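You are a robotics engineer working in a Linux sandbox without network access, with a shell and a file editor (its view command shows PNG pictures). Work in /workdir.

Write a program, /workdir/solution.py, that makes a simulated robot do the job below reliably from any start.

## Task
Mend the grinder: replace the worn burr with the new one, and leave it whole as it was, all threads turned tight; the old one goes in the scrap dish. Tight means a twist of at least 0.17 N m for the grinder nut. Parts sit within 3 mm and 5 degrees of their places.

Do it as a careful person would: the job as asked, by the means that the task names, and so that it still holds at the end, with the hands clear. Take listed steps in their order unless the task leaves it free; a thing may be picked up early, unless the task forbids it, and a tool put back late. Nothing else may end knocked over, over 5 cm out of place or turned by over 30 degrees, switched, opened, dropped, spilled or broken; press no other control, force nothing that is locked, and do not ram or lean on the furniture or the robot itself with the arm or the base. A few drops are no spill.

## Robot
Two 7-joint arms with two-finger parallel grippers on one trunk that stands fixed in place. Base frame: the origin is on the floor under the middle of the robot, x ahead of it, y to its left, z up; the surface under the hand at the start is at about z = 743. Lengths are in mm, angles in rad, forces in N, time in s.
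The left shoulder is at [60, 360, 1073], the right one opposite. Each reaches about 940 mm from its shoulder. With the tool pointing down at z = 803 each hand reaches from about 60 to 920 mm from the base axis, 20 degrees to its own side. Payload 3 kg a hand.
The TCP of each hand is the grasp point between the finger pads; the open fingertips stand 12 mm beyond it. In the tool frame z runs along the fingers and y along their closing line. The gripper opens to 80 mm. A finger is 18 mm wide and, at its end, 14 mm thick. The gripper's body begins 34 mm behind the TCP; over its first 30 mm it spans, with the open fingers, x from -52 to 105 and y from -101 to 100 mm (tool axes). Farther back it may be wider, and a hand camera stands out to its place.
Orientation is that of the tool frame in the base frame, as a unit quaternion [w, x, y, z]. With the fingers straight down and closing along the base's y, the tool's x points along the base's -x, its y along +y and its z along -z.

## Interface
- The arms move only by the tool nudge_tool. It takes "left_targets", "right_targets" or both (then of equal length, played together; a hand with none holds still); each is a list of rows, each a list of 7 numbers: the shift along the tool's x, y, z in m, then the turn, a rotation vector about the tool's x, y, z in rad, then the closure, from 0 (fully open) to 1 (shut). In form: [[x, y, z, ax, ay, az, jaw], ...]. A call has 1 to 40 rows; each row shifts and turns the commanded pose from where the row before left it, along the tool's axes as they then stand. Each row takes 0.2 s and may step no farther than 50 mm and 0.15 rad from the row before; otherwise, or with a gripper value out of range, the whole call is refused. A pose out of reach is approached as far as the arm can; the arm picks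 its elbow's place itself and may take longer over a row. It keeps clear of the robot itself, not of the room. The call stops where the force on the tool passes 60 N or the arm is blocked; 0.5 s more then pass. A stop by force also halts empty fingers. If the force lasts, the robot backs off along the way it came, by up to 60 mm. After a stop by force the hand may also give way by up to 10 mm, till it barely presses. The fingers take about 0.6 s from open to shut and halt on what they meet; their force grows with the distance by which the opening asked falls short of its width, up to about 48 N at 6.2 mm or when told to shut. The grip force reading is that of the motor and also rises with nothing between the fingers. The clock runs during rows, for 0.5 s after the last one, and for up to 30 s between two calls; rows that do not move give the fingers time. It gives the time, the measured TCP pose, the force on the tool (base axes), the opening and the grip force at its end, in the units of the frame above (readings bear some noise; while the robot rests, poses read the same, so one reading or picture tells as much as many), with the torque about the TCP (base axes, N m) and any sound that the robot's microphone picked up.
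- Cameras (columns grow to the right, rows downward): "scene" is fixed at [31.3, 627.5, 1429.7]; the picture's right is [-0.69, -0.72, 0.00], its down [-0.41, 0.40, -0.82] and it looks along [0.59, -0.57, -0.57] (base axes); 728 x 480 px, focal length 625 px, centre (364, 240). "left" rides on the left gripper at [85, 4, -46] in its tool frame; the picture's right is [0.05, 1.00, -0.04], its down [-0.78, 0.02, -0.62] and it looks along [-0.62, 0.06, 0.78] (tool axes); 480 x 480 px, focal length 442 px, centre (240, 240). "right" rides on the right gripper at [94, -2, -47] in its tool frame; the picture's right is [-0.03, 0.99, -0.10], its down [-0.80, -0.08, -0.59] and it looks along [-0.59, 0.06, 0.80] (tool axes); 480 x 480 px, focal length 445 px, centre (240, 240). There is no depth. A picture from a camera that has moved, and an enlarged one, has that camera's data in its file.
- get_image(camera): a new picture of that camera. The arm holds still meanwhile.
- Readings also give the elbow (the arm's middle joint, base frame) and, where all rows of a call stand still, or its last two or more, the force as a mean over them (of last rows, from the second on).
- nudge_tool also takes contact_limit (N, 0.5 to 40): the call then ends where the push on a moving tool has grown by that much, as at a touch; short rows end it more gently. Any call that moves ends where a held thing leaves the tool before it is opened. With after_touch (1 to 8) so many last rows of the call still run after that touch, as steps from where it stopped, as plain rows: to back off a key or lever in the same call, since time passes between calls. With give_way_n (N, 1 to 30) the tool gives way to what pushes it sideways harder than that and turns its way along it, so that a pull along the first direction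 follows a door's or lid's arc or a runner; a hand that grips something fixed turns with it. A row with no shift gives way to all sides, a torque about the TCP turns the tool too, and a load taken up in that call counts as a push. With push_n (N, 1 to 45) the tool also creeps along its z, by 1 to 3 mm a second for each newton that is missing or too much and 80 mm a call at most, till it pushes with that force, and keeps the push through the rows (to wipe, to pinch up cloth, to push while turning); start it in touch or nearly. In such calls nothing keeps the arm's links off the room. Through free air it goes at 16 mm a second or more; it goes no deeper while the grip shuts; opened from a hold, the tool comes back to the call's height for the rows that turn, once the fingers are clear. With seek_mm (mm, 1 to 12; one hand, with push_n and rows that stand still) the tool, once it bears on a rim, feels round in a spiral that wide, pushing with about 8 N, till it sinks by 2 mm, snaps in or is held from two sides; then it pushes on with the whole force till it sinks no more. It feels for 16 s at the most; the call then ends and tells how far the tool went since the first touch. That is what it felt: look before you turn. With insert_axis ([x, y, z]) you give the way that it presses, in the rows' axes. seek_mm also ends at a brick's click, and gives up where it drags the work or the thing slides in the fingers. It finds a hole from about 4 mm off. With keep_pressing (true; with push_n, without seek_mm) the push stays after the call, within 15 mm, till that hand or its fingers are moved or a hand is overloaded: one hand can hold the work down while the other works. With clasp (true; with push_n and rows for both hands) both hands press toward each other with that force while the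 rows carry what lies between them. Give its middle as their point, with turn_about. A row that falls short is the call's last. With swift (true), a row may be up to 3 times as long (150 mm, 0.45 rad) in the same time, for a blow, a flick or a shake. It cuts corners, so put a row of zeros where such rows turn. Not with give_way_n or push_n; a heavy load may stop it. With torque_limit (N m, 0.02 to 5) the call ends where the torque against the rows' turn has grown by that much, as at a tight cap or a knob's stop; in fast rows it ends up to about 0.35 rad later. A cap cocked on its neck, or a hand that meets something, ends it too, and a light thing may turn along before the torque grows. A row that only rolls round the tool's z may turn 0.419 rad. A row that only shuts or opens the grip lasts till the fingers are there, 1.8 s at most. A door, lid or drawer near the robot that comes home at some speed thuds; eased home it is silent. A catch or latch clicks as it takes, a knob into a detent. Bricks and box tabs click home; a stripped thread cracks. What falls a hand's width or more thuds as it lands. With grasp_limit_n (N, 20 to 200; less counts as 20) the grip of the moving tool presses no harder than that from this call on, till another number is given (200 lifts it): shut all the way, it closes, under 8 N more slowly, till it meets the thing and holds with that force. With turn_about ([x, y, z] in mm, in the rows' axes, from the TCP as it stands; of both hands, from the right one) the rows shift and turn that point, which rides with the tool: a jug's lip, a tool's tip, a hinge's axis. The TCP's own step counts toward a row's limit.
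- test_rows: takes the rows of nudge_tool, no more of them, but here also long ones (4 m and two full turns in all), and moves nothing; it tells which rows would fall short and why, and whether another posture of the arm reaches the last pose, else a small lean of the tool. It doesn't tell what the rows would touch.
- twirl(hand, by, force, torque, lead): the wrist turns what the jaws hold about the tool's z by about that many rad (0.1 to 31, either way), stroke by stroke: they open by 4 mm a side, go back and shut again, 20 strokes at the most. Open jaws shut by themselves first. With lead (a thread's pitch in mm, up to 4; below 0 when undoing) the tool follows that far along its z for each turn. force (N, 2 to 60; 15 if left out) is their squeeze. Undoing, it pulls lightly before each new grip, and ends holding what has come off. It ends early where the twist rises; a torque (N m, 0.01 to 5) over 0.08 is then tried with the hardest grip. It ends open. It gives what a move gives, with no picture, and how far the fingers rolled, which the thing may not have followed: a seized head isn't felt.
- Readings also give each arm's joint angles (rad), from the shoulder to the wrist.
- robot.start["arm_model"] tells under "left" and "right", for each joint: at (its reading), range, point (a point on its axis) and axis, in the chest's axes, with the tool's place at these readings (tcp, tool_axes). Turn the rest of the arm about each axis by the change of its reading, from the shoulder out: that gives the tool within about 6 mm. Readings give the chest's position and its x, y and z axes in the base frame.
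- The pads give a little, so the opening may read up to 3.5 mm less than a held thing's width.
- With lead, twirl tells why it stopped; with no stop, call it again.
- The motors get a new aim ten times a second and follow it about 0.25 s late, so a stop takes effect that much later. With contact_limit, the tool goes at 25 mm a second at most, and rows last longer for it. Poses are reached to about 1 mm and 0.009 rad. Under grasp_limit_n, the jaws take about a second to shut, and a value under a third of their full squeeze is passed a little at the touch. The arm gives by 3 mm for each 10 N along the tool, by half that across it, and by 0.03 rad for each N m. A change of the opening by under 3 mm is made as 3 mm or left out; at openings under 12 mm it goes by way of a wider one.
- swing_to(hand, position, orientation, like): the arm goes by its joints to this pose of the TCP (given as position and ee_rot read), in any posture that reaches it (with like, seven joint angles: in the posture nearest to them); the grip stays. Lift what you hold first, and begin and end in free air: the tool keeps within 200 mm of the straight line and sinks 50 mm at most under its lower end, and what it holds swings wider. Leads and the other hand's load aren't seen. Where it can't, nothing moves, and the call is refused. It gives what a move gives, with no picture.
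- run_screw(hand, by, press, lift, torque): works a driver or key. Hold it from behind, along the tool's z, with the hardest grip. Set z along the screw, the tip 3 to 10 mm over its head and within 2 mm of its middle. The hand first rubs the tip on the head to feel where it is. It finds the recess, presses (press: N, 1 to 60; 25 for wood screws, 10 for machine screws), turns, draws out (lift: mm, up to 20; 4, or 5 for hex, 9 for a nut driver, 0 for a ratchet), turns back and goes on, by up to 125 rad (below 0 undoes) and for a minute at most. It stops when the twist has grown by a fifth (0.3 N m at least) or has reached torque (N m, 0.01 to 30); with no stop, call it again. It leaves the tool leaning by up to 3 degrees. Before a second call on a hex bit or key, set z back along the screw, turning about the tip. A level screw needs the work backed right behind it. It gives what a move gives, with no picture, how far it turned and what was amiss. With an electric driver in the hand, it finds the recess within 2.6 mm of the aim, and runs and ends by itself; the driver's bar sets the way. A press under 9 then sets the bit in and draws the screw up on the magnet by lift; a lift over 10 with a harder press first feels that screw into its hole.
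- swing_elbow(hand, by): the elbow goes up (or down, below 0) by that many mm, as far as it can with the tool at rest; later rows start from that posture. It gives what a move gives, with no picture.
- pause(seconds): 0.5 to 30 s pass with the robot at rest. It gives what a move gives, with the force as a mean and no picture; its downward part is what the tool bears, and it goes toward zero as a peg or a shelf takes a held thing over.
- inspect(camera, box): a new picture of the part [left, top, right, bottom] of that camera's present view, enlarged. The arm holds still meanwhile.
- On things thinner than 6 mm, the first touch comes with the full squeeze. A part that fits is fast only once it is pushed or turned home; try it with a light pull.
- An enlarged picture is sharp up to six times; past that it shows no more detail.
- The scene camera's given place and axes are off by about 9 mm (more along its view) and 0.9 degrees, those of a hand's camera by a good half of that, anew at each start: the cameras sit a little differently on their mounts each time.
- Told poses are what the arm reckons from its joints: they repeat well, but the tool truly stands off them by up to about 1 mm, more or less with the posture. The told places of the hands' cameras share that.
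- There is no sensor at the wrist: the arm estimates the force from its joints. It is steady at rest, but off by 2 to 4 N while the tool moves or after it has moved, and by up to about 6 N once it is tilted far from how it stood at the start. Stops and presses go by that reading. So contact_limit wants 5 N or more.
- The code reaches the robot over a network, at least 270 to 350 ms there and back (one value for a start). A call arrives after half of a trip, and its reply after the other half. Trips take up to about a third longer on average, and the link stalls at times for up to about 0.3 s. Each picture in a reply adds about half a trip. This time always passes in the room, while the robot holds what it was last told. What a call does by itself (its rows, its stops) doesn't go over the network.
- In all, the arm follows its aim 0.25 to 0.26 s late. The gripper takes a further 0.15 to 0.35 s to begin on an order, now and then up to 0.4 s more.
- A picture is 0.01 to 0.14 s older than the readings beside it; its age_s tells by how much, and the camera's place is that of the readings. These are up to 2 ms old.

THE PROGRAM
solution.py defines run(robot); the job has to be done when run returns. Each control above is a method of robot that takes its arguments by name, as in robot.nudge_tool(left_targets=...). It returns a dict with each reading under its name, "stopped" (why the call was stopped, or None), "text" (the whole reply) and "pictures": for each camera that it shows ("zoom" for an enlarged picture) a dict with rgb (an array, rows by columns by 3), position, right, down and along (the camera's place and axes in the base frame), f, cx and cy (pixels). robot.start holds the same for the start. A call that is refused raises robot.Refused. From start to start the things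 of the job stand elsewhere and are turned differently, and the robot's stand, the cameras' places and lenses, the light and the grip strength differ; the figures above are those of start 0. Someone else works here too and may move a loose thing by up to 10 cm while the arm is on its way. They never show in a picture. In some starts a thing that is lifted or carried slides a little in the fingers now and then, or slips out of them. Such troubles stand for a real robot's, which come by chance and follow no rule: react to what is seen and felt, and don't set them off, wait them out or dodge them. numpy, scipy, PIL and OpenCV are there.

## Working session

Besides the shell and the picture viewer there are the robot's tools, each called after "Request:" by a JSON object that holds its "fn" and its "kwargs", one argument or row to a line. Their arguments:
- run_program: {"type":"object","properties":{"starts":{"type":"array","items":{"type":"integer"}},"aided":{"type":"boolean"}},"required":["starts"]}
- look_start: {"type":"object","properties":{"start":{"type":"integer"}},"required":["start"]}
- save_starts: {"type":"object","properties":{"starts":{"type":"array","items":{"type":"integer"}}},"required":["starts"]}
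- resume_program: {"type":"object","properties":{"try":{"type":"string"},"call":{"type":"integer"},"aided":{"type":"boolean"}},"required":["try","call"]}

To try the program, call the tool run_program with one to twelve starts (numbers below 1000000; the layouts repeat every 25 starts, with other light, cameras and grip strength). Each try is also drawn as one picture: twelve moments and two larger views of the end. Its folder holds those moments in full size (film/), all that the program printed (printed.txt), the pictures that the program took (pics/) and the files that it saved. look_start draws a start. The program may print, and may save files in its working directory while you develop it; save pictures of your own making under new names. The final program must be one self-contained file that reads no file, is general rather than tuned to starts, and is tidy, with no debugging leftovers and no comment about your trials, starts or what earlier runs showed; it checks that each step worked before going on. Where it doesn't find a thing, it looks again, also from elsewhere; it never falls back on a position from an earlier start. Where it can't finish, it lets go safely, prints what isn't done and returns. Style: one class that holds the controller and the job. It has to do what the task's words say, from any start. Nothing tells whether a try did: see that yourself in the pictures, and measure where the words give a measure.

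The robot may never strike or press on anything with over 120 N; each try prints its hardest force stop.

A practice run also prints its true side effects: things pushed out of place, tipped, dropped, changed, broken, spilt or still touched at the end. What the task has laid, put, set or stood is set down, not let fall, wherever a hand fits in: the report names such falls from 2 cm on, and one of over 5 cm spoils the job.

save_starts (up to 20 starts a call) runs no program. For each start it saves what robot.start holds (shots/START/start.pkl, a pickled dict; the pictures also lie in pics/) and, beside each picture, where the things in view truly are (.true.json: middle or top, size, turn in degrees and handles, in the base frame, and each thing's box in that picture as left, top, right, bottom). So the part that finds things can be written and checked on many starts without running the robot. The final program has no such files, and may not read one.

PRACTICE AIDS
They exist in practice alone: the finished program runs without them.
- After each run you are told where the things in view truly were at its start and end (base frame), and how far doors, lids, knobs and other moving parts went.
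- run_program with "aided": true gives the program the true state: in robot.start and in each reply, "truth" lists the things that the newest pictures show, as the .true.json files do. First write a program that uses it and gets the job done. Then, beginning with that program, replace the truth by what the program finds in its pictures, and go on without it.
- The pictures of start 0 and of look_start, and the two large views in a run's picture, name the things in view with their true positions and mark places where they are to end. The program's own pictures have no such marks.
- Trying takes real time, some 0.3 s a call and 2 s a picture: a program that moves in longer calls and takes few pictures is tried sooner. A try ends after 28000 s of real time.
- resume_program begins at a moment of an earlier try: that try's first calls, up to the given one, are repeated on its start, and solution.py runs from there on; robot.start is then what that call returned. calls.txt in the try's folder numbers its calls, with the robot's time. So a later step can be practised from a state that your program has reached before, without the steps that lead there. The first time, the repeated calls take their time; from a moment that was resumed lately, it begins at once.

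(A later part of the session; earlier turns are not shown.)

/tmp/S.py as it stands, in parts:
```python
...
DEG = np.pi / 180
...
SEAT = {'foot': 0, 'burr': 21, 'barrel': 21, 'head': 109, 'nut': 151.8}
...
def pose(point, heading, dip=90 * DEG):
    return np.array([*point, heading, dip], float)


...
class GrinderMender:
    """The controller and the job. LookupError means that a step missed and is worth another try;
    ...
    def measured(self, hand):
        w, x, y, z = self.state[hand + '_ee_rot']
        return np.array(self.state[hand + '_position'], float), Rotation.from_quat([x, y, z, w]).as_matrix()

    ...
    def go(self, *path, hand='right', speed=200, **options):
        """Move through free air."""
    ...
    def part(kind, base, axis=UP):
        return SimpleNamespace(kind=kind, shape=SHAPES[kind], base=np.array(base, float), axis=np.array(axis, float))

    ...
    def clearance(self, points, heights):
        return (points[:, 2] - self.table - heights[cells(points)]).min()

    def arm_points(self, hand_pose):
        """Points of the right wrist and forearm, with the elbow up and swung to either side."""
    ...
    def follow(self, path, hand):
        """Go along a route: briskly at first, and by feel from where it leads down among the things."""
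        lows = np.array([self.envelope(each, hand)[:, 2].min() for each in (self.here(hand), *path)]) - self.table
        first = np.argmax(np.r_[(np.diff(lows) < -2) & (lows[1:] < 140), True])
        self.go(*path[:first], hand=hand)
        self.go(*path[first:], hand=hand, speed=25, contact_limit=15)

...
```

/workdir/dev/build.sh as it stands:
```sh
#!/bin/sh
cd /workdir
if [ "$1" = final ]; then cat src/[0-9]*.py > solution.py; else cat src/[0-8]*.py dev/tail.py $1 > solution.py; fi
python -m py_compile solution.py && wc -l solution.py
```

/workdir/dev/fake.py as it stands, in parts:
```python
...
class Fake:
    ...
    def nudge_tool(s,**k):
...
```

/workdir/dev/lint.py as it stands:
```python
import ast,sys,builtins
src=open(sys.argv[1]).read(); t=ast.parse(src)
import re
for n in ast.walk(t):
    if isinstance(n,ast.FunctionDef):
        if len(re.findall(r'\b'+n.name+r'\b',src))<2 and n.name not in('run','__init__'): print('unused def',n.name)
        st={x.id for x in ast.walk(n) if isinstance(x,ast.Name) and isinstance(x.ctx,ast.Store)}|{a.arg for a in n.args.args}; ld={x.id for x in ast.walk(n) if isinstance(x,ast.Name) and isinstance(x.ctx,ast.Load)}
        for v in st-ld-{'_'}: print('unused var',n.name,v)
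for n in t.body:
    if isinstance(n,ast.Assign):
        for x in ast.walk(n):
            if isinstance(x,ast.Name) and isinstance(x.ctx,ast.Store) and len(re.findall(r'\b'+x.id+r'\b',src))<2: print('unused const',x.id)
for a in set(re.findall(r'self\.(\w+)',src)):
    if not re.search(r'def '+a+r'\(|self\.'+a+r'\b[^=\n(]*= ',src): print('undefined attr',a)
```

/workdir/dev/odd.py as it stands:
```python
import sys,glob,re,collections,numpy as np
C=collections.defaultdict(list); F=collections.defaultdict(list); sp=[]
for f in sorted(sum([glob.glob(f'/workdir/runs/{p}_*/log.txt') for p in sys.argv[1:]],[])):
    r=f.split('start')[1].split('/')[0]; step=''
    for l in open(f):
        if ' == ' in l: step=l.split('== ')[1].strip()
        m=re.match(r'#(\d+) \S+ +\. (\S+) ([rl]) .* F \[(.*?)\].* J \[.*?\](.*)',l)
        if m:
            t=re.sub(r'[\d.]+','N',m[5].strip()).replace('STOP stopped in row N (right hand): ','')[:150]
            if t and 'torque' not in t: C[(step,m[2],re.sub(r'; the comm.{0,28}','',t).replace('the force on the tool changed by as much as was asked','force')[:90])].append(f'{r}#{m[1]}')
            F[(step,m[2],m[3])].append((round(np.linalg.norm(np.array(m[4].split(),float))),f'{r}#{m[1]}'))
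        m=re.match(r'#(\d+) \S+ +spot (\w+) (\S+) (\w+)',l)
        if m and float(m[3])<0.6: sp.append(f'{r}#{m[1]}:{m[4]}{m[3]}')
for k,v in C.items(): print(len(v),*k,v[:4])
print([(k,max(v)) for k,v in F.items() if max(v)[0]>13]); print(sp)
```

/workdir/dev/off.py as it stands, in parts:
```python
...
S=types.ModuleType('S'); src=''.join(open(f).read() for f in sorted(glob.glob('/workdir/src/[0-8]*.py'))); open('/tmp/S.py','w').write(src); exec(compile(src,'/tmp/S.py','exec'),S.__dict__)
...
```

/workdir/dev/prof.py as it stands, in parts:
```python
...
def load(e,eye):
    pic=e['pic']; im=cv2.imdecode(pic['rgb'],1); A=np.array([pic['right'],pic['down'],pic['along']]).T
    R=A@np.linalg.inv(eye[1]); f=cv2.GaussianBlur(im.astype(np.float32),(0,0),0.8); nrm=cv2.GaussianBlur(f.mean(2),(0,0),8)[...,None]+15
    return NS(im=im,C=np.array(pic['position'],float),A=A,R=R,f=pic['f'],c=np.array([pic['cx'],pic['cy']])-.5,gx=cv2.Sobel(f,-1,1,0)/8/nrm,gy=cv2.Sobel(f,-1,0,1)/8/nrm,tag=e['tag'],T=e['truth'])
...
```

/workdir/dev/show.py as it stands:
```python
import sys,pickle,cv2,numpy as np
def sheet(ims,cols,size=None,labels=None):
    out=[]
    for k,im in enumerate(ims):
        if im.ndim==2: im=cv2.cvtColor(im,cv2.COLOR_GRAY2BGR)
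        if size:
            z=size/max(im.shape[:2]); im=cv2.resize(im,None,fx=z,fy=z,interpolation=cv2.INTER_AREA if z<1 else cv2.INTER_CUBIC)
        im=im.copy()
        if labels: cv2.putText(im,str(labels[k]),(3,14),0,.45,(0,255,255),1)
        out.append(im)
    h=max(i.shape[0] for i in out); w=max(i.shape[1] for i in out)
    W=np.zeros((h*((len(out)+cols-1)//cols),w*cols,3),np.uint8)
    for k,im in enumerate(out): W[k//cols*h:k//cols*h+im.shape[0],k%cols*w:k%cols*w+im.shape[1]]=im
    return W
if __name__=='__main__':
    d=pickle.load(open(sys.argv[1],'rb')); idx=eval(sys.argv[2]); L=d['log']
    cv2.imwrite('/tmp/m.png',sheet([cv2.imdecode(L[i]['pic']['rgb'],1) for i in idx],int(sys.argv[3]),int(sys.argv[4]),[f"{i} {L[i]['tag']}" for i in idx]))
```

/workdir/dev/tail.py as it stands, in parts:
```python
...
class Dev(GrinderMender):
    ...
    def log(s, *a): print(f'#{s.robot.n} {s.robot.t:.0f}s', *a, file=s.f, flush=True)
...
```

View /workdir/runs/052_start173/film.png

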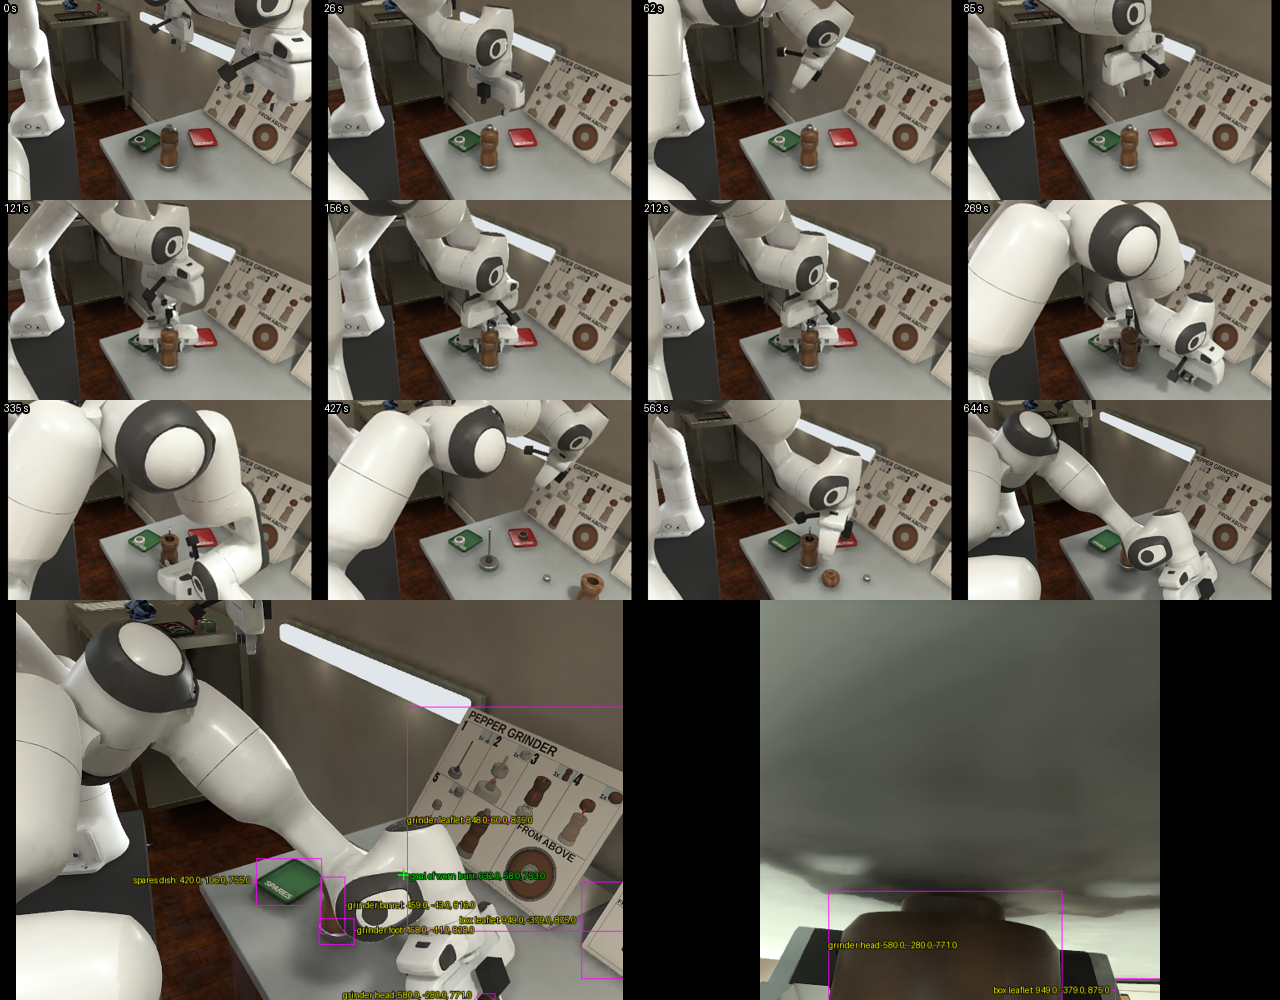

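```bash
cd /workdir && cmp solution.py data/solution_v8.py; ls runs/*/log.txt | wc -l; grep -m3 ' J ' runs/049*/log.txt | head -3 | cut -c1-330; ls dev; python - <<'EOF'
import pickle,glob
s=pickle.load(open(sorted(glob.glob('shots/*/start.pkl'))[0],'rb'))
print(s['arm_model']['right'])
EOF
```

```text
183
runs/049_start14/log.txt:#1 3s       . prepare>go l 7 [420.0 419.9 389.3] [-180   90] e [ 0.0 -0.1  0.3] F [-0.9 -0.4  0.4] Tz 0.03 op 80.0 J [ 0.0 -0.6 -0.2  2.5 -0.1  1.3 -0.1] 
runs/049_start14/log.txt:#3 5s       . follow>go r 3 [ 618.1 -327.3  397.8] [183  70] e [-0.4 -0.2  0.6] F [0.1 0.3 0.3] Tz 0.02 op 80.0 J [ 0.1  0.2 -0.0  1.5  0.0  1.7  0.0] 
runs/049_start14/log.txt:#6 8s       . follow>go r 6 [ 418.5 -325.0  405.3] [185  60] e [ 0.1 -0.8  0.0] F [ 0.1 -1.8  1.5] Tz -0.02 op 80.0 J [ 0.1 -0.3  0.0  2.1  0.0  1.8  0.0] 
arm.py
arm2.py
arm3.py
arm4.py
arm5.py
arm6.py
base.py
build.sh
cal.py
cf.py
cf2.py
conf.py
cover.py
cover2.py
cover3.py
drift.py
ends.py
fake.py
felt.py
fl.py
fp.py
j6.py
k1.py
keep.sh
lg.py
lint.py
ly.py
ly2.py
m1.py
maps.py
mont.py
nutz.py
odd.py
off.py
p1.py
p2.py
pp.py
prof.py
reach.py
sec.py
seq.py
show.py
slides.py
st.py
sub.py
t1.py
t2.py
t3.py
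tail.py
tints.py
tw.py
x_cross.py
x_drop.py
x_drop2.py
x_ease.py
x_flip.py
x_seek.py
x_stick.py
x_stick2.py
x_stick3.py
x_survey.py
x_twist.py
{'at': [0.29636, 0.28676, 0.09948, 1.56277, -0.02932, 1.29277, 0.4002], 'range': [[-2.86234, 2.86234], [-1.72788, 1.72788], [-2.86234, 2.86234], [0.10472, 3.03687], [-2.86234, 2.86234], [-0.57596, 3.12414], [-3.64774, 2.07694]], 'point': [[60.0, -360.0, 0.0], [60.0, -360.0, 0.0], [145.5, -333.9, 303.1], [218.4, -303.1, 279.9], [580.3, -152.8, 254.0], [580.3, -152.8, 254.0], [661.5, -118.5, 147.1]], 'axis': [[0.0, 0.0, 1.0], [-0.2921, 0.9564, 0.0], [0.2705, 0.0826, 0.9592], [-0.3817, 0.9239, 0.0281], [0.886, 0.3743, -0.2738], [-0.3892, 0.9211, -0.0001], [0.0007, 0.0002, -1.0]], 'slides': [False, False, False, False, False, False, False], 'tcp': [661.6, -118.5, 47.1], 'tool_axes': [[-1.0, 0.0005, -0.0007], [0.0005, 1.0, 0.0002], [0.0007, 0.0002, -1.0]]}
```

```bash
cd /workdir && cat dev/arm.py | head -50; echo ......; cat dev/arm6.py | head -50; echo .....; head -30 dev/off.py
```

```text
import pickle,numpy as np,glob,re,sys
from scipy.spatial.transform import Rotation as R
np.set_printoptions(suppress=True,precision=2,linewidth=200)
sys.path.insert(0,'/workdir')
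def fk(m,q,chest):
    P=np.array(m['point'],float); A=np.array(m['axis'],float); t=np.array(m['tcp'],float)
    for i in range(7):
        r=R.from_rotvec(A[i]/np.linalg.norm(A[i])*(q[i]-m['at'][i])).as_matrix()
        P[i+1:]=P[i]+(P[i+1:]-P[i])@r.T; A[i+1:]=A[i+1:]@r.T; t=P[i]+r@(t-P[i])
    return P+chest,A,t+chest
def load(pats):
    out=[]
    for f in sorted(sum([glob.glob(p) for p in pats],[])):
        try: d=pickle.load(open(f+'/state.pkl','rb'))
        except Exception as e: continue
        st=d['start']; table=d['saves'][max(d['saves'])]['table']
        for l in open(f+'/log.txt'):
            m=re.search(r'#(\d+) \S+ +\. (\S+) ([rl]) \d+ \[(.*?)\] \[(.*?)\].* J \[(.*?)\]',l)
            if not m or int(m[1])<46: continue
            v=lambda s:np.array(s.split(),float)
            hand='right' if m[3]=='r' else 'left'
            P,A,t=fk(st['arm_model'][hand],v(m[6]),np.array(st['chest position']))
            n=(P[4]-P[0])/np.linalg.norm(P[4]-P[0]); left=np.cross([0,0,1],n); left/=np.linalg.norm(left); up=np.cross(n,left)
            e=P[3]-P[0]; p=v(m[4]); hd=v(m[5])
            bearing=np.degrees(np.arctan2(p[1]-P[0][1],p[0]-P[0][0]))
            out.append(dict(run=f,n=int(m[1]),who=m[2],hand=hand,p=p,hd=hd,table=table,P=P,A=A,q=v(m[6]),swivel=np.degrees(np.arctan2(e@left,e@up)),wound=hd[0]-bearing,leant='leant' in l or 'blocked' in l))
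    return out
if __name__=='__main__':
    D=load(['runs/03[345]_*']); pickle.dump(D,open('data/arm.pkl','wb'))
    for lo,hi in((0,30),(30,55),(55,80),(80,130)):
        print('dip',lo,hi)
        for w in range(0,360,40):
            s=[d['swivel'] for d in D if d['hand']=='right' and lo<=d['hd'][1]<hi and w<=d['wound']<w+40 and d['p'][2]<130]
            if s: print('   wound',w,len(s),np.percentile(s,[0,5,50,95,100]).round())
    s=[d for d in D if d['hand']=='left' and d['hd'][1]<10]
    print('left',np.percentile([d['swivel'] for d in s],[0,50,100]),s[5]['A'][5],s[5]['q'],s[5]['P'][4],s[5]['table'])
    print(np.array(pickle.load(open('runs/035_start76/state.pkl','rb'))['start']['arm_model']['left']['axis']))
......
from off import *
run='/workdir/runs/035_start69'; st=pickle.load(open(run+'/state.pkl','rb')); m=S.GrinderMender(types.SimpleNamespace(start=st['start']))
L=open(run+'/log.txt').read().split('\n'); n=[int(l.split()[0][1:]) for l in L if l.endswith('== scrap worn burr')][0]; vars(m).update(st['saves'][n])
p=m.things['worn burr']; f=m.things['foot']; rng=np.random.default_rng(0); out=[]
for k in range(40):
    m.scale=rng.uniform(1.0,1.07); f.base[:2]+=rng.uniform(-1,1,2); p.base=f.base+S.UP*21*m.scale+1.8*S.compass(rng.uniform(0,3.14))
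    g=sorted(m.grasps('worn burr',S.SHAFT_DIPS['burr']),key=S.RATING); out.append((len(g),round(float(g[0][0]),1)))
print(out)
.....
"""offline helpers: load the sections as a module, replay logged pictures"""
import sys,glob,pickle,types,time,cv2,numpy as np
sys.path.insert(0,'/workdir/dev')
from show import sheet
S=types.ModuleType('S'); src=''.join(open(f).read() for f in sorted(glob.glob('/workdir/src/[0-8]*.py'))); open('/tmp/S.py','w').write(src); exec(compile(src,'/tmp/S.py','exec'),S.__dict__)
np.set_printoptions(suppress=True,linewidth=200,precision=2)
NAMES={'foot':'grinder foot','barrel':'grinder barrel','head':'grinder head','nut':'grinder nut','burr':'worn burr'}
def pic(e):
    p=dict(e['pic']); p['rgb']=cv2.imdecode(p['rgb'],1)[...,::-1]; return p
def mender(d,s=None):
    st=dict(d['start'])
    if 'pictures' not in st: st['pictures']=pickle.load(open(f'/workdir/shots/{s}/start.pkl','rb'))['pictures']
    return S.GrinderMender(types.SimpleNamespace(start=st))
def view(m,e):
    p=pic(e); v=m.digest(p); v.im=np.ascontiguousarray(p['rgb'][...,::-1]); return v
def draw(m,v,parts,size=400,crop=True):
    P,n,_=m.outline(v,parts); uv,ins,_=m.project(v,P)
    if not ins.any(): return cv2.resize(v.im,(size,size))
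    uv,n=uv[ins],n[ins]; g=m.nearest_edges(v,uv,n,1.5)[1]
    c=(uv.max(0)+uv.min(0))/2; z=size/(np.ptp(uv,axis=0).max()+30)
    if not crop: c=np.array([240,240]); z=size/480
    im=cv2.warpAffine(v.im,np.array([[z,0,size/2-z*c[0]],[0,z,size/2-z*c[1]]]),(size,size),flags=cv2.INTER_CUBIC)
    for p,k in zip(uv,g): cv2.circle(im,tuple(np.round((p-c)*z+size/2).astype(int)),1,(0,255,0) if k else (0,0,255),-1)
    return im
def calibrated(s):
    d=pickle.load(open(f'/workdir/data/a{s}.pkl','rb')); L=d['log']; f=L[4]['truth']['grinder foot']
    m=mender(d,s); V=[view(m,e) for e in L]
    P=[m.part(n,np.r_[f['centre'][:2],m.table+S.SEAT[n]]) for n in ('foot','barrel','head','nut')]; W=[]
    for v in V[:11]:
        sc,e=m.sweep(v,P,S.square(40,2))
```

```bash
cd /workdir/dev && cat > arm7.py <<'EOF'
from arm import *
D=load(['/workdir/runs/03[34569]_*','/workdir/runs/04[03789]_*']); pickle.dump(D,open('/workdir/data/arm.pkl','wb'))
D=[d for d in D if d['hand']=='right']
print(len(D))
for lo,hi in((0,20),(20,35),(35,50),(50,65),(65,80),(80,95),(95,130)):
    print('dip',lo,hi)
    for w in range(20,360,30):
        s=[d['swivel'] for d in D if lo<=d['hd'][1]<hi and w<=d['wound']<w+30 and d['p'][2]<130]
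        if s: print('   wound',w,len(s),np.percentile(s,[0,5,50,95,100]).round())
EOF
python arm7.py
```

```text
9956
dip 0 20
   wound 20 42 [-17. -17. -11.  31.  37.]
   wound 50 646 [-64. -31.  -3.  29.  43.]
   wound 80 9 [-0. -0.  7. 26. 36.]
dip 20 35
   wound 20 54 [-16. -14.  13.  33.  37.]
   wound 50 450 [-73. -43.  -3.  29.  43.]
   wound 80 31 [-24. -19.  -8.  11.  14.]
   wound 110 22 [-10. -10.   4.  31.  32.]
   wound 170 4 [32. 32. 34. 35. 35.]
   wound 230 4 [-0. -0. -0. -0. -0.]
   wound 260 13 [-11. -11.  -0.  -0.  -0.]
   wound 290 7 [-43. -42. -38.  -3.  -3.]
dip 35 50
   wound 20 31 [-63. -61. -13.  13.  14.]
   wound 50 101 [-24. -17.  -0.  17.  26.]
   wound 80 114 [-43. -37. -15.  16.  38.]
   wound 110 26 [-38. -18.  10.  30.  38.]
   wound 140 8 [-34. -34.  -0.  34.  34.]
   wound 260 8 [-4. -3. 14. 33. 33.]
   wound 290 10 [-33. -33.  -4.  21.  21.]
dip 50 65
   wound 80 10 [-38. -16.  19.  19.  19.]
   wound 110 11 [ 4.  4. 12. 18. 18.]
   wound 170 16 [-15. -15.  -5.   6.  13.]
   wound 200 2 [-16. -16. -16. -16. -16.]
   wound 230 3 [-8. -7.  0.  0.  0.]
   wound 260 2 [4. 4. 4. 4. 4.]
dip 65 80
   wound 80 5 [-3. -3. -2.  9. 10.]
   wound 110 4 [-6. -6.  8. 19. 19.]
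   wound 140 48 [-11.  -5.  -4.  35.  35.]
   wound 170 1 [5. 5. 5. 5. 5.]
   wound 200 5 [10. 10. 10. 10. 10.]
   wound 230 1 [-2. -2. -2. -2. -2.]
   wound 260 1 [5. 5. 5. 5. 5.]
   wound 290 4 [-5. -4.  0.  0.  0.]
dip 80 95
   wound 80 4 [0. 0. 0. 0. 0.]
   wound 110 67 [-24. -11.   4.  18.  60.]
   wound 140 48 [-29. -27.   4.  20.  31.]
   wound 170 899 [-47. -10.  -0.  38.  57.]
   wound 200 43 [-7. -7. -3.  7.  8.]
   wound 230 55 [-38. -26.  -0.   6.  45.]
   wound 290 1 [1. 1. 1. 1. 1.]
dip 95 130
   wound 80 9 [20. 20. 23. 38. 38.]
   wound 110 49 [ 2.  7. 30. 45. 59.]
   wound 140 94 [-46. -21.   8.  25.  27.]
   wound 170 319 [-145.  -16.    0.   28.   39.]
   wound 200 25 [-29. -28.  -8.  21.  22.]
   wound 230 16 [-32. -29. -16.   9.  44.]
   wound 260 11 [-16. -16. -11.  -9.  -7.]
   wound 290 4 [-0. -0.  1.  1.  1.]
```

```bash
cd /workdir && cat > solution.py <<'EOF'
def run(robot):
    def show(tag, r):
        extra = [l for l in r['text'].split('\n') if not l.startswith(('left_', 'right_', 'time_s', 'chest'))]
        print(tag, r['time_s'], r['right_position'], r['right_joint angles'], r['right_elbow'], r['right_opening'], extra)
    show('start', robot.start)
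    show('elbow', robot.swing_elbow(hand='right', by=300))
    import numpy as np
    from scipy.spatial.transform import Rotation
    w, x, y, z = robot.start['right_ee_rot']
    down = Rotation.from_quat([x, y, z, w]).as_matrix().T @ [0, 0, -0.004]
    show('down', robot.nudge_tool(right_targets=[[*down.round(4).tolist(), 0, 0, 0, 1]] * 7, contact_limit=7))
    show('again', robot.swing_elbow(hand='right', by=300))
EOF
```

```text
(no output)
```

Request:
{"fn": "resume_program", "kwargs": {
  "try": "051_start173",
  "call": 277
}}

```text
start 173: the program ran to its end; ended at 647 s after 3 calls; force stops 0; side effects: mill head is still touched; picture: runs/053_start173/film.png
truly, at the start (base frame, mm): grinder foot middle [458.0, -43.0, 828.0], turned -161.0 degrees; burr middle [395.0, 99.0, 762.0], turned -57.0 degrees; grinder barrel middle [458.0, -43.0, 816.0], turned -161.0 degrees; grinder head middle [458.0, -43.0, 876.0], turned -161.0 degrees; grinder nut middle [458.0, -43.0, 904.0], turned -161.0 degrees; mill scrap top [632.0, 58.0, 753.0], turned -11.0 degrees; scrap dish middle [632.0, 58.0, 755.0], turned -11.0 degrees; spares dish middle [420.0, 106.0, 755.0], turned -62.0 degrees; grinder leaflet middle [848.0, 60.0, 875.0], turned -80.0 degrees
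truly, at the end (base frame, mm): grinder foot middle [458.0, -44.0, 828.0], turned -161.0 degrees; grinder barrel middle [459.0, -44.0, 816.0], turned -150.0 degrees; grinder head middle [579.0, -279.0, 771.0], turned 164.0 degrees; mill scrap top [632.0, 58.0, 753.0], turned -11.0 degrees; scrap dish middle [632.0, 58.0, 755.0], turned -11.0 degrees; box leaflet middle [949.0, -379.0, 875.0], turned -78.0 degrees; spares dish middle [420.0, 106.0, 755.0], turned -62.0 degrees; grinder leaflet middle [848.0, 60.0, 875.0], turned -80.0 degrees
start 640.3 [580.5, -280.3, 803.2] [1.487, 1.049, -1.059, 2.292, 0.911, 0.443, 0.883] [156.0, -73.1, 1194.8] 54.6 ["right joints allow a turn about the tool's z of: [1.396, -5.76]"]
elbow 642.9 [580.4, -280.6, 802.7] [0.894, 0.541, -0.663, 2.328, -0.623, 0.326, 1.977] [237.1, -222.0, 1310.2] 54.6 ['right hand out of reach, approached as far as the arm can: row 1']
down 645.2 [580.1, -280.3, 774.5] [0.997, 0.679, -0.731, 2.325, -0.379, 0.232, 1.834] [239.8, -183.0, 1280.0] 54.6 ["right joints allow a turn about the tool's z of: [1.222, -5.934]"]
again 646.5 [580.1, -280.2, 774.4] [0.948, 0.656, -0.698, 2.316, -0.48, 0.246, 1.909] [245.1, -194.2, 1285.1] 54.6 ['right hand out of reach, approached as far as the arm can: row 1']
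```

```bash
cd /workdir && cp data/solution_v8.py solution.py
```

```text
(no output)
```

```bash
cd /workdir && python - <<'EOF'
import glob
def sub(pat, a, b):
    f = glob.glob(pat)[0]; s = open(f).read(); assert s.count(a) == 1, (f, a, s.count(a)); open(f, 'w').write(s.replace(a, b))
sub('src/00_*', "ROUGH_TABLE_HEIGHT = 741\n", "USUAL_ELBOW_SWING = 30 * DEG\nROUGH_TABLE_HEIGHT = 741\n")
sub('src/40_*', "def arm_points(self, hand_pose):", "def arm_points(self, hand_pose, widest=USUAL_ELBOW_SWING):")
sub('src/40_*', "for swing in (-30 * DEG, 0, 30 * DEG):", "for swing in (-widest, 0, widest):")
sub('src/40_*', '''    def envelope(self, hand_pose, hand):''', '''    def mind_elbow(self, poses):
        """The right arm picks its elbow's place. Where that leaves the forearm no room at the poses, raise it."""
        joints, heights = self.state['right_joint angles'], self.heights(14)
        swing = np.arcsin(abs(np.sin(joints[1]) * np.sin(joints[2]))) + 10 * DEG
        if swing > USUAL_ELBOW_SWING and any(self.clearance(self.arm_points(at, swing), heights) < 0 for at in poses):
            with suppress(self.robot.Refused):
                self.state = self.robot.swing_elbow(hand='right', by=300)
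                self.aim['right'] = self.measured('right')

    def envelope(self, hand_pose, hand):''')
sub('src/40_*', '''    def follow(self, path, hand):''', '''    def follow(self, path, hand, then):''')
sub('src/40_*', '''        self.go(*path[:first], hand=hand)
''', '''        self.go(*path[:first], hand=hand)
        if hand == 'right':
            self.mind_elbow([*path[first:], *then])
''')
sub('src/40_*', "self.follow(path, hand)", "self.follow(path, hand, then)")
EOF
grep -n "follow(" src/*.py dev/x_*.py dev/tail.py | cut -c1-120
cd dev && cat > arm8.py <<'EOF'
from off import *
st=pickle.load(open('/workdir/runs/049_start14/state.pkl','rb')); m=S.GrinderMender(types.SimpleNamespace(start=st['start']))
m.table=748.5; m.scale=0.985
m.things={k:m.part(k,np.array([458,-44,m.table+S.SEAT[k]*m.scale])) for k in('foot','barrel')}
from scipy.spatial.transform import Rotation as R
ax=R.from_quat([0.493,0.831,-0.132,0.222]).as_matrix(); hd=np.arctan2(ax[0,1],-ax[1,1]); dip=np.arctan2(-ax[2,2],ax[2,0])
p=S.pose([580,-281,773],hd,dip); print(np.degrees(p[3:]))
for mg in (2,14):
    h=m.heights(mg); print(mg,[(s,round(m.clearance(m.arm_points(p,s*S.DEG),h))) for s in range(20,81,5)])
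print('measured',np.degrees(np.arcsin(np.sin(1.049)*np.sin(1.059))))
# how often would it fire in the logged runs?
D=[d for d in pickle.load(open('/workdir/data/arm.pkl','rb')) if d['hand']=='right']
fires={}; cache={}
for d in D:
    sw=np.arcsin(abs(np.sin(d['q'][1])*np.sin(d['q'][2])))+10*S.DEG
    if sw<=30*S.DEG or d['p'][2]>260: continue
    if d['run'] not in cache: cache={d['run']:pickle.load(open(d['run']+'/state.pkl','rb'))}
    st=cache[d['run']]; ks=[k for k in st['saves'] if k<=d['n']]
    if not ks or 'pictures' not in st['start'] or 'right' not in st['start']['pictures']: continue
    key=(d['run'],max(ks))
    if cache.get('key')!=key:
        m=S.GrinderMender(types.SimpleNamespace(start=st['start'])); vars(m).update(st['saves'][max(ks)]); cache['key']=key; h=m.heights(14)
    p=S.pose(d['p']+S.UP*d['table'],*np.radians(d['hd']))
    if m.clearance(m.arm_points(p,sw),h)<0: fires.setdefault(d['run'][-12:],[]).append((d['n'],d['who'][:14],int(d['swivel']),int(np.degrees(sw))))
print(len(fires),'of',len({d['run'] for d in D}))
for k,v in fires.items(): print(k,v[:3])
EOF
python arm8.py
```

```text
src/40_room.py:150:    def follow(self, path, hand, then):
src/40_room.py:169:                self.follow(path, hand, then)
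[118.63 119.93]
2 [(20, 124), (25, 113), (30, 99), (35, 84), (40, 53), (45, 32), (50, 1), (55, -16), (60, -18), (65, -20), (70, -52), (75, -22), (80, -9)]
14 [(20, 124), (25, 113), (30, 99), (35, 55), (40, 26), (45, 3), (50, -29), (55, -31), (60, -48), (65, -51), (70, -54), (75, -57), (80, -60)]
measured 49.0990642287245
2 of 42
/047_start46 [(304, 'close_on>go', 30, 40), (306, 'close_on>creep', 32, 41), (307, 'close_on>grip', 32, 41)]
/048_start42 [(124, 'go>dropping', 28, 37), (125, 'creep>dropping', 28, 37), (126, 'grip>dropping', 28, 37)]
```

```bash
cd /workdir && cat > dev/x_elbow.py <<'EOF'

def _forced(s, poses):
    j = s.state['right_joint angles']; swing = np.degrees(np.arcsin(abs(np.sin(j[1]) * np.sin(j[2]))))
    if len(poses) and swing > 3:
        before, here = s.measured('right')[0], s.here()
        try:
            s.state = s.robot.swing_elbow(hand='right', by=300)
            s.aim['right'] = s.measured('right')
            j = s.state['right_joint angles']
            extra = [l[:100] for l in s.state['text'].split('\n') if not l.startswith(('left_', 'right_', 'time_s', 'chest')) and 'joints allow' not in l]
            s.log('ELBOW', round(swing), '->', round(np.degrees(np.arcsin(abs(np.sin(j[1]) * np.sin(j[2]))))), 'moved', s.measured('right')[0] - before, (s.here() - here)[3:] / DEG,
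                  'held', s.held and s.held.name, 'left', s.state['left_ft_force'][2], s.state['stopped'], [e[:30] for e in extra])
        except s.robot.Refused as e:
            s.log('ELBOW refused', round(swing), e)
Dev.mind_elbow = _forced
EOF
dev/build.sh dev/x_elbow.py
```

```text
1636 solution.py
```

Request:
{"fn": "run_program", "kwargs": {
  "starts": [173,163,160,165],
  "aided": true
}}

```text
start 173: the program ran to its end; ended at 830 s after 356 calls; force stops 0; side effects: none; picture: runs/054_start173/film.png
truly, at the start (base frame, mm): grinder foot middle [458.0, -43.0, 828.0], turned -161.0 degrees; burr middle [395.0, 99.0, 762.0], turned -57.0 degrees; grinder barrel middle [458.0, -43.0, 816.0], turned -161.0 degrees; grinder head middle [458.0, -43.0, 876.0], turned -161.0 degrees; grinder nut middle [458.0, -43.0, 904.0], turned -161.0 degrees; mill scrap top [632.0, 58.0, 753.0], turned -11.0 degrees; scrap dish middle [632.0, 58.0, 755.0], turned -11.0 degrees; spares dish middle [420.0, 106.0, 755.0], turned -62.0 degrees; grinder leaflet middle [848.0, 60.0, 875.0], turned -80.0 degrees
truly, at the end (base frame, mm): grinder foot middle [458.0, -46.0, 828.0], turned -162.0 degrees; grinder barrel middle [459.0, -46.0, 816.0], turned -150.0 degrees; grinder head middle [459.0, -46.0, 876.0], turned -152.0 degrees; grinder nut middle [458.0, -46.0, 904.0], turned 170.0 degrees; worn burr middle [634.0, 55.0, 762.0], turned -167.0 degrees; mill scrap top [632.0, 58.0, 753.0], turned -11.0 degrees; spares dish middle [420.0, 106.0, 755.0], turned -62.0 degrees; scrap dish middle [632.0, 58.0, 755.0], turned -11.0 degrees
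The grinder is mended.

start 163: the program ran to its end; ended at 846 s after 349 calls; force stops 0; side effects: none; picture: runs/054_start163/film.png
truly, at the start (base frame, mm): grinder foot middle [347.0, -161.0, 828.0], turned -85.0 degrees; burr middle [385.0, 0.0, 761.0], turned 37.0 degrees; grinder barrel middle [347.0, -161.0, 816.0], turned -85.0 degrees; grinder head middle [347.0, -161.0, 877.0], turned -85.0 degrees; grinder nut middle [347.0, -161.0, 906.0], turned -85.0 degrees; mill scrap top [520.0, -149.0, 752.0], turned -133.0 degrees
truly, at the end (base frame, mm): grinder foot middle [344.0, -165.0, 828.0], turned -87.0 degrees; grinder barrel middle [345.0, -166.0, 816.0], turned -53.0 degrees; grinder head middle [345.0, -166.0, 877.0], turned -76.0 degrees; grinder nut middle [344.0, -165.0, 906.0], turned -19.0 degrees; worn burr middle [518.0, -150.0, 761.0], turned 20.0 degrees; mill scrap top [520.0, -149.0, 752.0], turned -133.0 degrees; spares dish middle [372.0, -7.0, 754.0], turned -98.0 degrees; scrap dish middle [520.0, -149.0, 754.0], turned -133.0 degrees
The grinder is mended.

start 160: the program ran to its end; ended at 978 s after 427 calls; force stops 0; side effects: none; picture: runs/054_start160/film.png
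truly, at the start (base frame, mm): grinder foot middle [501.0, 32.0, 825.0], turned -81.0 degrees; burr middle [401.0, 138.0, 760.0], turned -119.0 degrees; grinder barrel middle [501.0, 32.0, 813.0], turned -81.0 degrees; grinder head middle [501.0, 32.0, 873.0], turned -81.0 degrees; grinder nut middle [501.0, 32.0, 903.0], turned -163.0 degrees; mill scrap top [558.0, 223.0, 750.0], turned 105.0 degrees; scrap dish middle [558.0, 223.0, 752.0], turned 105.0 degrees
truly, at the end (base frame, mm): grinder foot middle [503.0, 29.0, 825.0], turned -83.0 degrees; grinder barrel middle [504.0, 29.0, 813.0], turned -90.0 degrees; grinder head middle [504.0, 29.0, 873.0], turned -110.0 degrees; grinder nut middle [503.0, 29.0, 902.0], turned -42.0 degrees; worn burr middle [560.0, 224.0, 760.0], turned -41.0 degrees; mill scrap top [558.0, 223.0, 750.0], turned 105.0 degrees; spares dish middle [424.0, 132.0, 752.0], turned -66.0 degrees; scrap dish middle [558.0, 223.0, 752.0], turned 105.0 degrees
Trying again: the head slipped out of the fingers.
Trying again: the head is not where it was.
Trying again: the right arm fell short.
The grinder is mended.

start 165: the program ran to its end; ended at 850 s after 358 calls; force stops 0; side effects: none; picture: runs/054_start165/film.png
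truly, at the start (base frame, mm): grinder foot middle [579.0, 74.0, 820.0], turned -83.0 degrees; burr middle [460.0, 78.0, 753.0], turned -166.0 degrees; grinder barrel middle [579.0, 74.0, 808.0], turned -83.0 degrees; grinder head middle [579.0, 74.0, 870.0], turned -83.0 degrees; grinder nut middle [579.0, 74.0, 899.0], turned -83.0 degrees; mill scrap top [685.0, 120.0, 744.0], turned -66.0 degrees
truly, at the end (base frame, mm): grinder foot middle [583.0, 70.0, 820.0], turned -82.0 degrees; grinder barrel middle [584.0, 70.0, 808.0], turned -73.0 degrees; grinder head middle [584.0, 70.0, 870.0], turned -85.0 degrees; grinder nut middle [583.0, 70.0, 899.0], turned -36.0 degrees; worn burr middle [686.0, 124.0, 753.0], turned -71.0 degrees; mill scrap top [686.0, 120.0, 744.0], turned -66.0 degrees; spares dish middle [467.0, 97.0, 746.0], turned -36.0 degrees; scrap dish middle [686.0, 120.0, 746.0], turned -66.0 degrees
The grinder is mended.
```

```bash
cd /workdir && cp data/solution_v8.py solution.py; for r in runs/054_*; do echo $r; grep -h ELBOW $r/log.txt | cut -c1-170; done; python dev/odd.py 054 | cut -c1-200 | head -40
```

```text
runs/054_start160
#45 81s ELBOW 3 -> 3 moved [-0.4  0.4  0.1] [-0.1  0.0] held None left -0.6 None ['right hand out of reach, appro']
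#96 249s ELBOW 8 -> 8 moved [-0.3 -0.5 -0.4] [ 0.2 -0.0] held nut left 23.8 None ['right hand out of reach, appro']
#113 283s ELBOW 4 -> 4 moved [ 0.3  0.5 -0.3] [-0.2 -0.0] held None left -0.6 None ['right hand out of reach, appro']
#121 299s ELBOW 3 -> 3 moved [-0.3  0.2 -0.3] [ 0.1 -0.0] held head left -2.0 None ['right hand out of reach, appro']
#159 377s ELBOW 4 -> 4 moved [0.1 0.0 0.0] [-0.1 -0.0] held None left -0.6 None ['right hand out of reach, appro']
#168 397s ELBOW 9 -> 9 moved [-0.1  0.3  0.0] [-0.0 -0.1] held head left -0.5 None ['right hand out of reach, appro']
#178 412s ELBOW 7 -> 7 moved [ 0.3 -0.4  0.0] [-0.1 -0.1] held None left -0.2 None ['right hand out of reach, appro']
#187 436s ELBOW 10 -> 10 moved [ 0.1  0.2 -0.1] [-0.0  0.0] held barrel left 0.2 None ['right hand out of reach, appro']
#200 471s ELBOW 6 -> 6 moved [-0.1 -0.2  0.0] [-0.0  0.0] held None left -0.5 None ['right hand out of reach, appro']
#209 501s ELBOW 6 -> 6 moved [ 0.0 -0.1  0.0] [0.1 0.0] held None left -0.5 None ['right hand out of reach, appro']
#218 525s ELBOW 21 -> 8 moved [0.4 0.4 0.5] [0.2 0.1] held worn burr left -0.2 None ['right hand out of reach, appro']
#231 555s ELBOW 7 -> 7 moved [ 0.0  0.1 -0.1] [0.0 0.0] held None left -0.9 None ['right hand out of reach, appro']
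#239 564s ELBOW 4 -> 4 moved [-0.1  0.4 -0.1] [0.2 0.0] held None left -1.5 None ['right hand out of reach, appro']
#243 568s ELBOW 5 -> 5 moved [ 0.1 -0.1  0.0] [ 0.1 -0.0] held None left -1.4 None ['right hand out of reach, appro']
#252 588s ELBOW 16 -> 9 moved [ 1.3 -0.9 -0.7] [ 0.1 -0.0] held new burr left 0.0 None ['right hand out of reach, appro']
#275 641s ELBOW 4 -> 4 moved [ 0.0  0.3 -0.1] [0.1 0.2] held barrel left -2.1 None ['right hand out of reach, appro']
#330 755s ELBOW 6 -> 6 moved [ 0.1  0.0 -0.1] [-0.1  0.0] held nut left 23.6 None ['right hand out of reach, appro']
#420 967s ELBOW 6 -> 6 moved [ 0.0 -0.1  0.1] [-0.1  0.2] held None left -1.2 None ['right hand out of reach, appro']
runs/054_start163
#63 134s ELBOW 26 -> 13 moved [ 0.0 -0.1  0.0] [-0.2  0.1] held None left 24.1 None ['right hand out of reach, appro']
#170 447s ELBOW 10 -> 10 moved [ 0.1  0.0 -0.3] [-0.0  0.1] held None left -2.6 None ['right hand out of reach, appro']
#193 491s ELBOW 4 -> 3 moved [0.0 0.5 0.0] [0.2 0.1] held new burr left -1.7 None ['right hand out of reach, appro']
#215 538s ELBOW 4 -> 4 moved [0.3 0.0 0.0] [0.1 0.2] held barrel left -1.8 None ['right hand out of reach, appro']
#246 599s ELBOW 4 -> 4 moved [ 0.2 -0.1 -0.5] [ 0.0 -0.1] held None left -2.6 None ['right hand out of reach, appro']
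runs/054_start165
#45 81s ELBOW 7 -> 7 moved [ 0.0  0.0 -0.3] [0.1 0.0] held None left 0.1 None ['right hand out of reach, appro']
#64 126s ELBOW 5 -> 5 moved [-0.3 -0.8 -0.1] [-0.3 -0.1] held None left 23.2 None ['right hand out of reach, appro']
#97 254s ELBOW 12 -> 4 moved [-0.2 -0.4  0.2] [-0.3  0.1] held nut left 24.6 None ['right hand out of reach, appro']
#150 384s ELBOW 3 -> 3 moved [-0.1  0.8  0.2] [ 0.0 -0.0] held None left 0.6 None ['right hand out of reach, appro']
#159 410s ELBOW 7 -> 7 moved [-1.1 -0.4  0.2] [-0.1 -0.1] held None left 0.6 None ['right hand out of reach, appro']
#169 436s ELBOW 5 -> 5 moved [-0.5  0.5 -0.7] [-0.0 -0.1] held worn burr left 0.8 None ['right hand out of reach, appro']
#181 464s ELBOW 5 -> 5 moved [-0.2 -0.5  0.0] [0.1 0.1] held None left 0.9 None ['right hand out of reach, appro']
#213 522s ELBOW 4 -> 4 moved [0.2 0.1 0.2] [-0.0  0.1] held None left 1.2 None ['right hand out of reach, appro']
#235 572s ELBOW 17 -> 12 moved [ 0.2 -0.5  0.3] [0.1 0.0] held None left 0.5 None ['right hand out of reach, appro']
#268 643s ELBOW 5 -> 5 moved [-0.1  0.3  0.4] [0.2 0.0] held None left 23.8 None ['right hand out of reach, appro']
#277 662s ELBOW 8 -> 8 moved [-0.1 -0.1 -0.1] [-0.1  0.2] held nut left 22.7 None ['right hand out of reach, appro']
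#351 840s ELBOW 12 -> 12 moved [-0.1 -0.3 -0.2] [ 0.0 -0.0] held None left -0.6 None ['right hand out of reach, appro']
runs/054_start173
#173 437s ELBOW 7 -> 7 moved [ 0.1 -0.1 -0.2] [ 0.0 -0.0] held None left -1.6 None ['right hand out of reach, appro']
#204 492s ELBOW 7 -> 7 moved [ 0.0 -0.3  0.2] [ 0.2 -0.1] held None left 0.3 None ['right hand out of reach, appro']
#349 818s ELBOW 4 -> 4 moved [-0.1 -0.1 -0.2] [ 0.0 -0.1] held None left 1.0 None ['right hand out of reach, appro']
1 lay_aside head follow>go the held thing left the tool ['160#123']
3 lay_aside head set_down>creep force; the ['160#169', '163#121', '173#123']
3 lay_aside barrel set_down>creep force; the ['160#191', '160#192', '163#140']
1 scrap worn burr set_down>creep force; the ['160#221']
1 scrap worn burr let_go>go right hand out of reach, approached as far as the arm can: row N (row N: the arm is stretc ['160#223']
1 scrap worn burr recover>creep right hand out of reach, approached as far as the arm can: row N (row N: the arm is stretc ['160#225']
4 put_on new burr feel_down>creep force; the ['160#257', '163#196', '165#203', '173#194']
5 put_on barrel feel_down>creep force; the ['160#278', '163#218', '165#224', '173#215']
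1 put_on head feel_down>creep force; the ['160#300']
1 put_on nut screw_on>creep force; the ['160#334']
2 lay_aside nut set_down>creep force; the ['163#98', '165#100']
[(('lay_aside nut', 'unscrew>steady', 'l'), (27, '163#60')), (('put_on nut', 'put_on>steady', 'l'), (27, '173#258'))]
['160#141:head0.07', '160#144:head0.08']
```

```bash
cd /workdir; grep -E '^#(21[5-9]|22[0-6]) ' runs/054_start160/log.txt | cut -c1-330; dev/build.sh final; python dev/lint.py solution.py; diff data/solution_v8.py solution.py
```

```text
#215 520s     TRUE worn burr [502.0, 31.0, 940.0] tilt 0 yaw -81.0
#215 520s       . lift_off>go r 14 [503.4  25.8 199.0] [101  22] e [-0.5 -0.2  0.2] F [ 0.3 -1.3 -3.2] Tz 0.15 op 37.4 J [-0.3  0.5  0.8  2.2  1.3  0.8  0.7] 
#217 523s     TRUE worn burr [509.0, 56.0, 939.0] tilt 2 yaw -76.0
#217 523s       . follow>go r 1 [510.8  50.7 198.3] [106  24] e [ 0.1  0.1 -0.4] F [-1.1 -2.6 -1.2] Tz 0.11 op 37.4 J [-0.2  0.5  0.8  2.1  1.2  0.8  0.8] 
#218 525s ELBOW 21 -> 8 moved [0.4 0.4 0.5] [0.2 0.1] held worn burr left -0.2 None ['right hand out of reach, appro']
#219 534s     TRUE worn burr [548.0, 191.0, 859.0] tilt 13 yaw -50.0
#219 534s       . follow>go r 40 [550.8 188.0 119.6] [133  35] e [ 0.5 -0.5 -0.4] F [ 0.0 -2.6 -1.3] Tz 0.01 op 37.4 J [0.5 1.0 0.3 1.3 0.8 1.2 1.0] 
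#220 538s     TRUE worn burr [558.0, 223.0, 790.0] tilt 16 yaw -43.0
#220 538s       . follow>go r 18 [560.4 220.4  51.2] [140  38] e [ 0.6 -0.8  0.1] F [ 2.2 -3.8 -0.9] Tz 0.02 op 37.4 J [0.6 1.3 0.2 0.8 0.7 1.3 1.1] 
#221 541s     TRUE worn burr [558.0, 224.0, 764.0] tilt 16 yaw -43.0
#221 541s       . set_down>creep r 8 [561.2 221.1  24.7] [140  38] e [0.0 0.0 0.0] F [ 0.2 -1.9 -0.8] Tz 0.06 op 37.4 J [0.6 1.4 0.2 0.6 0.7 1.4 1.1] STOP stopped in row 8 (right hand): the force on the tool changed by as much as was asked; the 
#222 542s     TRUE worn burr [560.0, 224.0, 760.0] tilt 0 yaw -41.0
#222 542s       . let_go>grip r 1 [561.2 221.1  24.6] [140  38] e [ 0.0  0.0 -0.1] F [ 0.1 -2.0 -1.5] Tz 0.07 op 50.2 J [0.6 1.4 0.2 0.6 0.7 1.4 1.1] 
#223 544s       . let_go>go r 6 [596.5 186.9  62.9] [140  38] e [0.0 0.0 0.0] F [-2.0 -2.3 -1.4] Tz -0.19 op 50.2 J [0.5 1.5 0.3 0.5 0.6 1.5 1.2]  right hand out of reach, approached as far as the arm can: row 6 (row 6: the arm is stretched; short by 13.0 mm and 0.0 rad)
#223 544s   !! set_down LookupError('the right arm fell short') 
#223 544s   !! scrap worn burr LookupError('the right arm fell short') 
#224 546s       . recover>grip r 1 [596.3 187.1  62.9] [140  38] e [-0.2  0.2  0.0] F [-2.0 -2.3 -1.2] Tz -0.2 op 62.3 J [0.5 1.5 0.3 0.5 0.6 1.5 1.2] 
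#225 548s       . recover>creep r 31 [612.7 169.6  81.9] [139  38] e [0.0 0.0 0.0] F [-0.2 -1.1 -0.7] Tz 0.04 op 62.3 J [0.4 1.5 0.5 0.4 0.3 1.5 1.2]  right hand out of reach, approached as far as the arm can: row 9 (row 9: the arm is stretched; short by 5.0 mm and 0.0 rad)
#225 548s    recover -> 
#225 548s == scrap worn burr
1558 solution.py
25a26
> USUAL_ELBOW_SWING = 30 * DEG
582c583
<     def arm_points(self, hand_pose):
---
>     def arm_points(self, hand_pose, widest=USUAL_ELBOW_SWING):
586c587
<         for swing in (-30 * DEG, 0, 30 * DEG):
---
>         for swing in (-widest, 0, widest):
602a604,612
>     def mind_elbow(self, poses):
>         """The right arm picks its elbow's place. Where that leaves the forearm no room at the poses, raise it."""
>         joints, heights = self.state['right_joint angles'], self.heights(14)
>         swing = np.arcsin(abs(np.sin(joints[1]) * np.sin(joints[2]))) + 10 * DEG
>         if swing > USUAL_ELBOW_SWING and any(self.clearance(self.arm_points(at, swing), heights) < 0 for at in poses):
>             with suppress(self.robot.Refused):
>                 self.state = self.robot.swing_elbow(hand='right', by=300)
>                 self.aim['right'] = self.measured('right')
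> 
632c642
<     def follow(self, path, hand):
---
>     def follow(self, path, hand, then):
636a647,648
>         if hand == 'right':
>             self.mind_elbow([*path[first:], *then])
649c661
<                 self.follow(path, hand)
---
>                 self.follow(path, hand, then)
```

```bash
cd /workdir && dev/build.sh final && cp solution.py data/solution_v9.py && rm -rf data/src_v9 && cp -r src data/src_v9
```

```text
1558 solution.py
```

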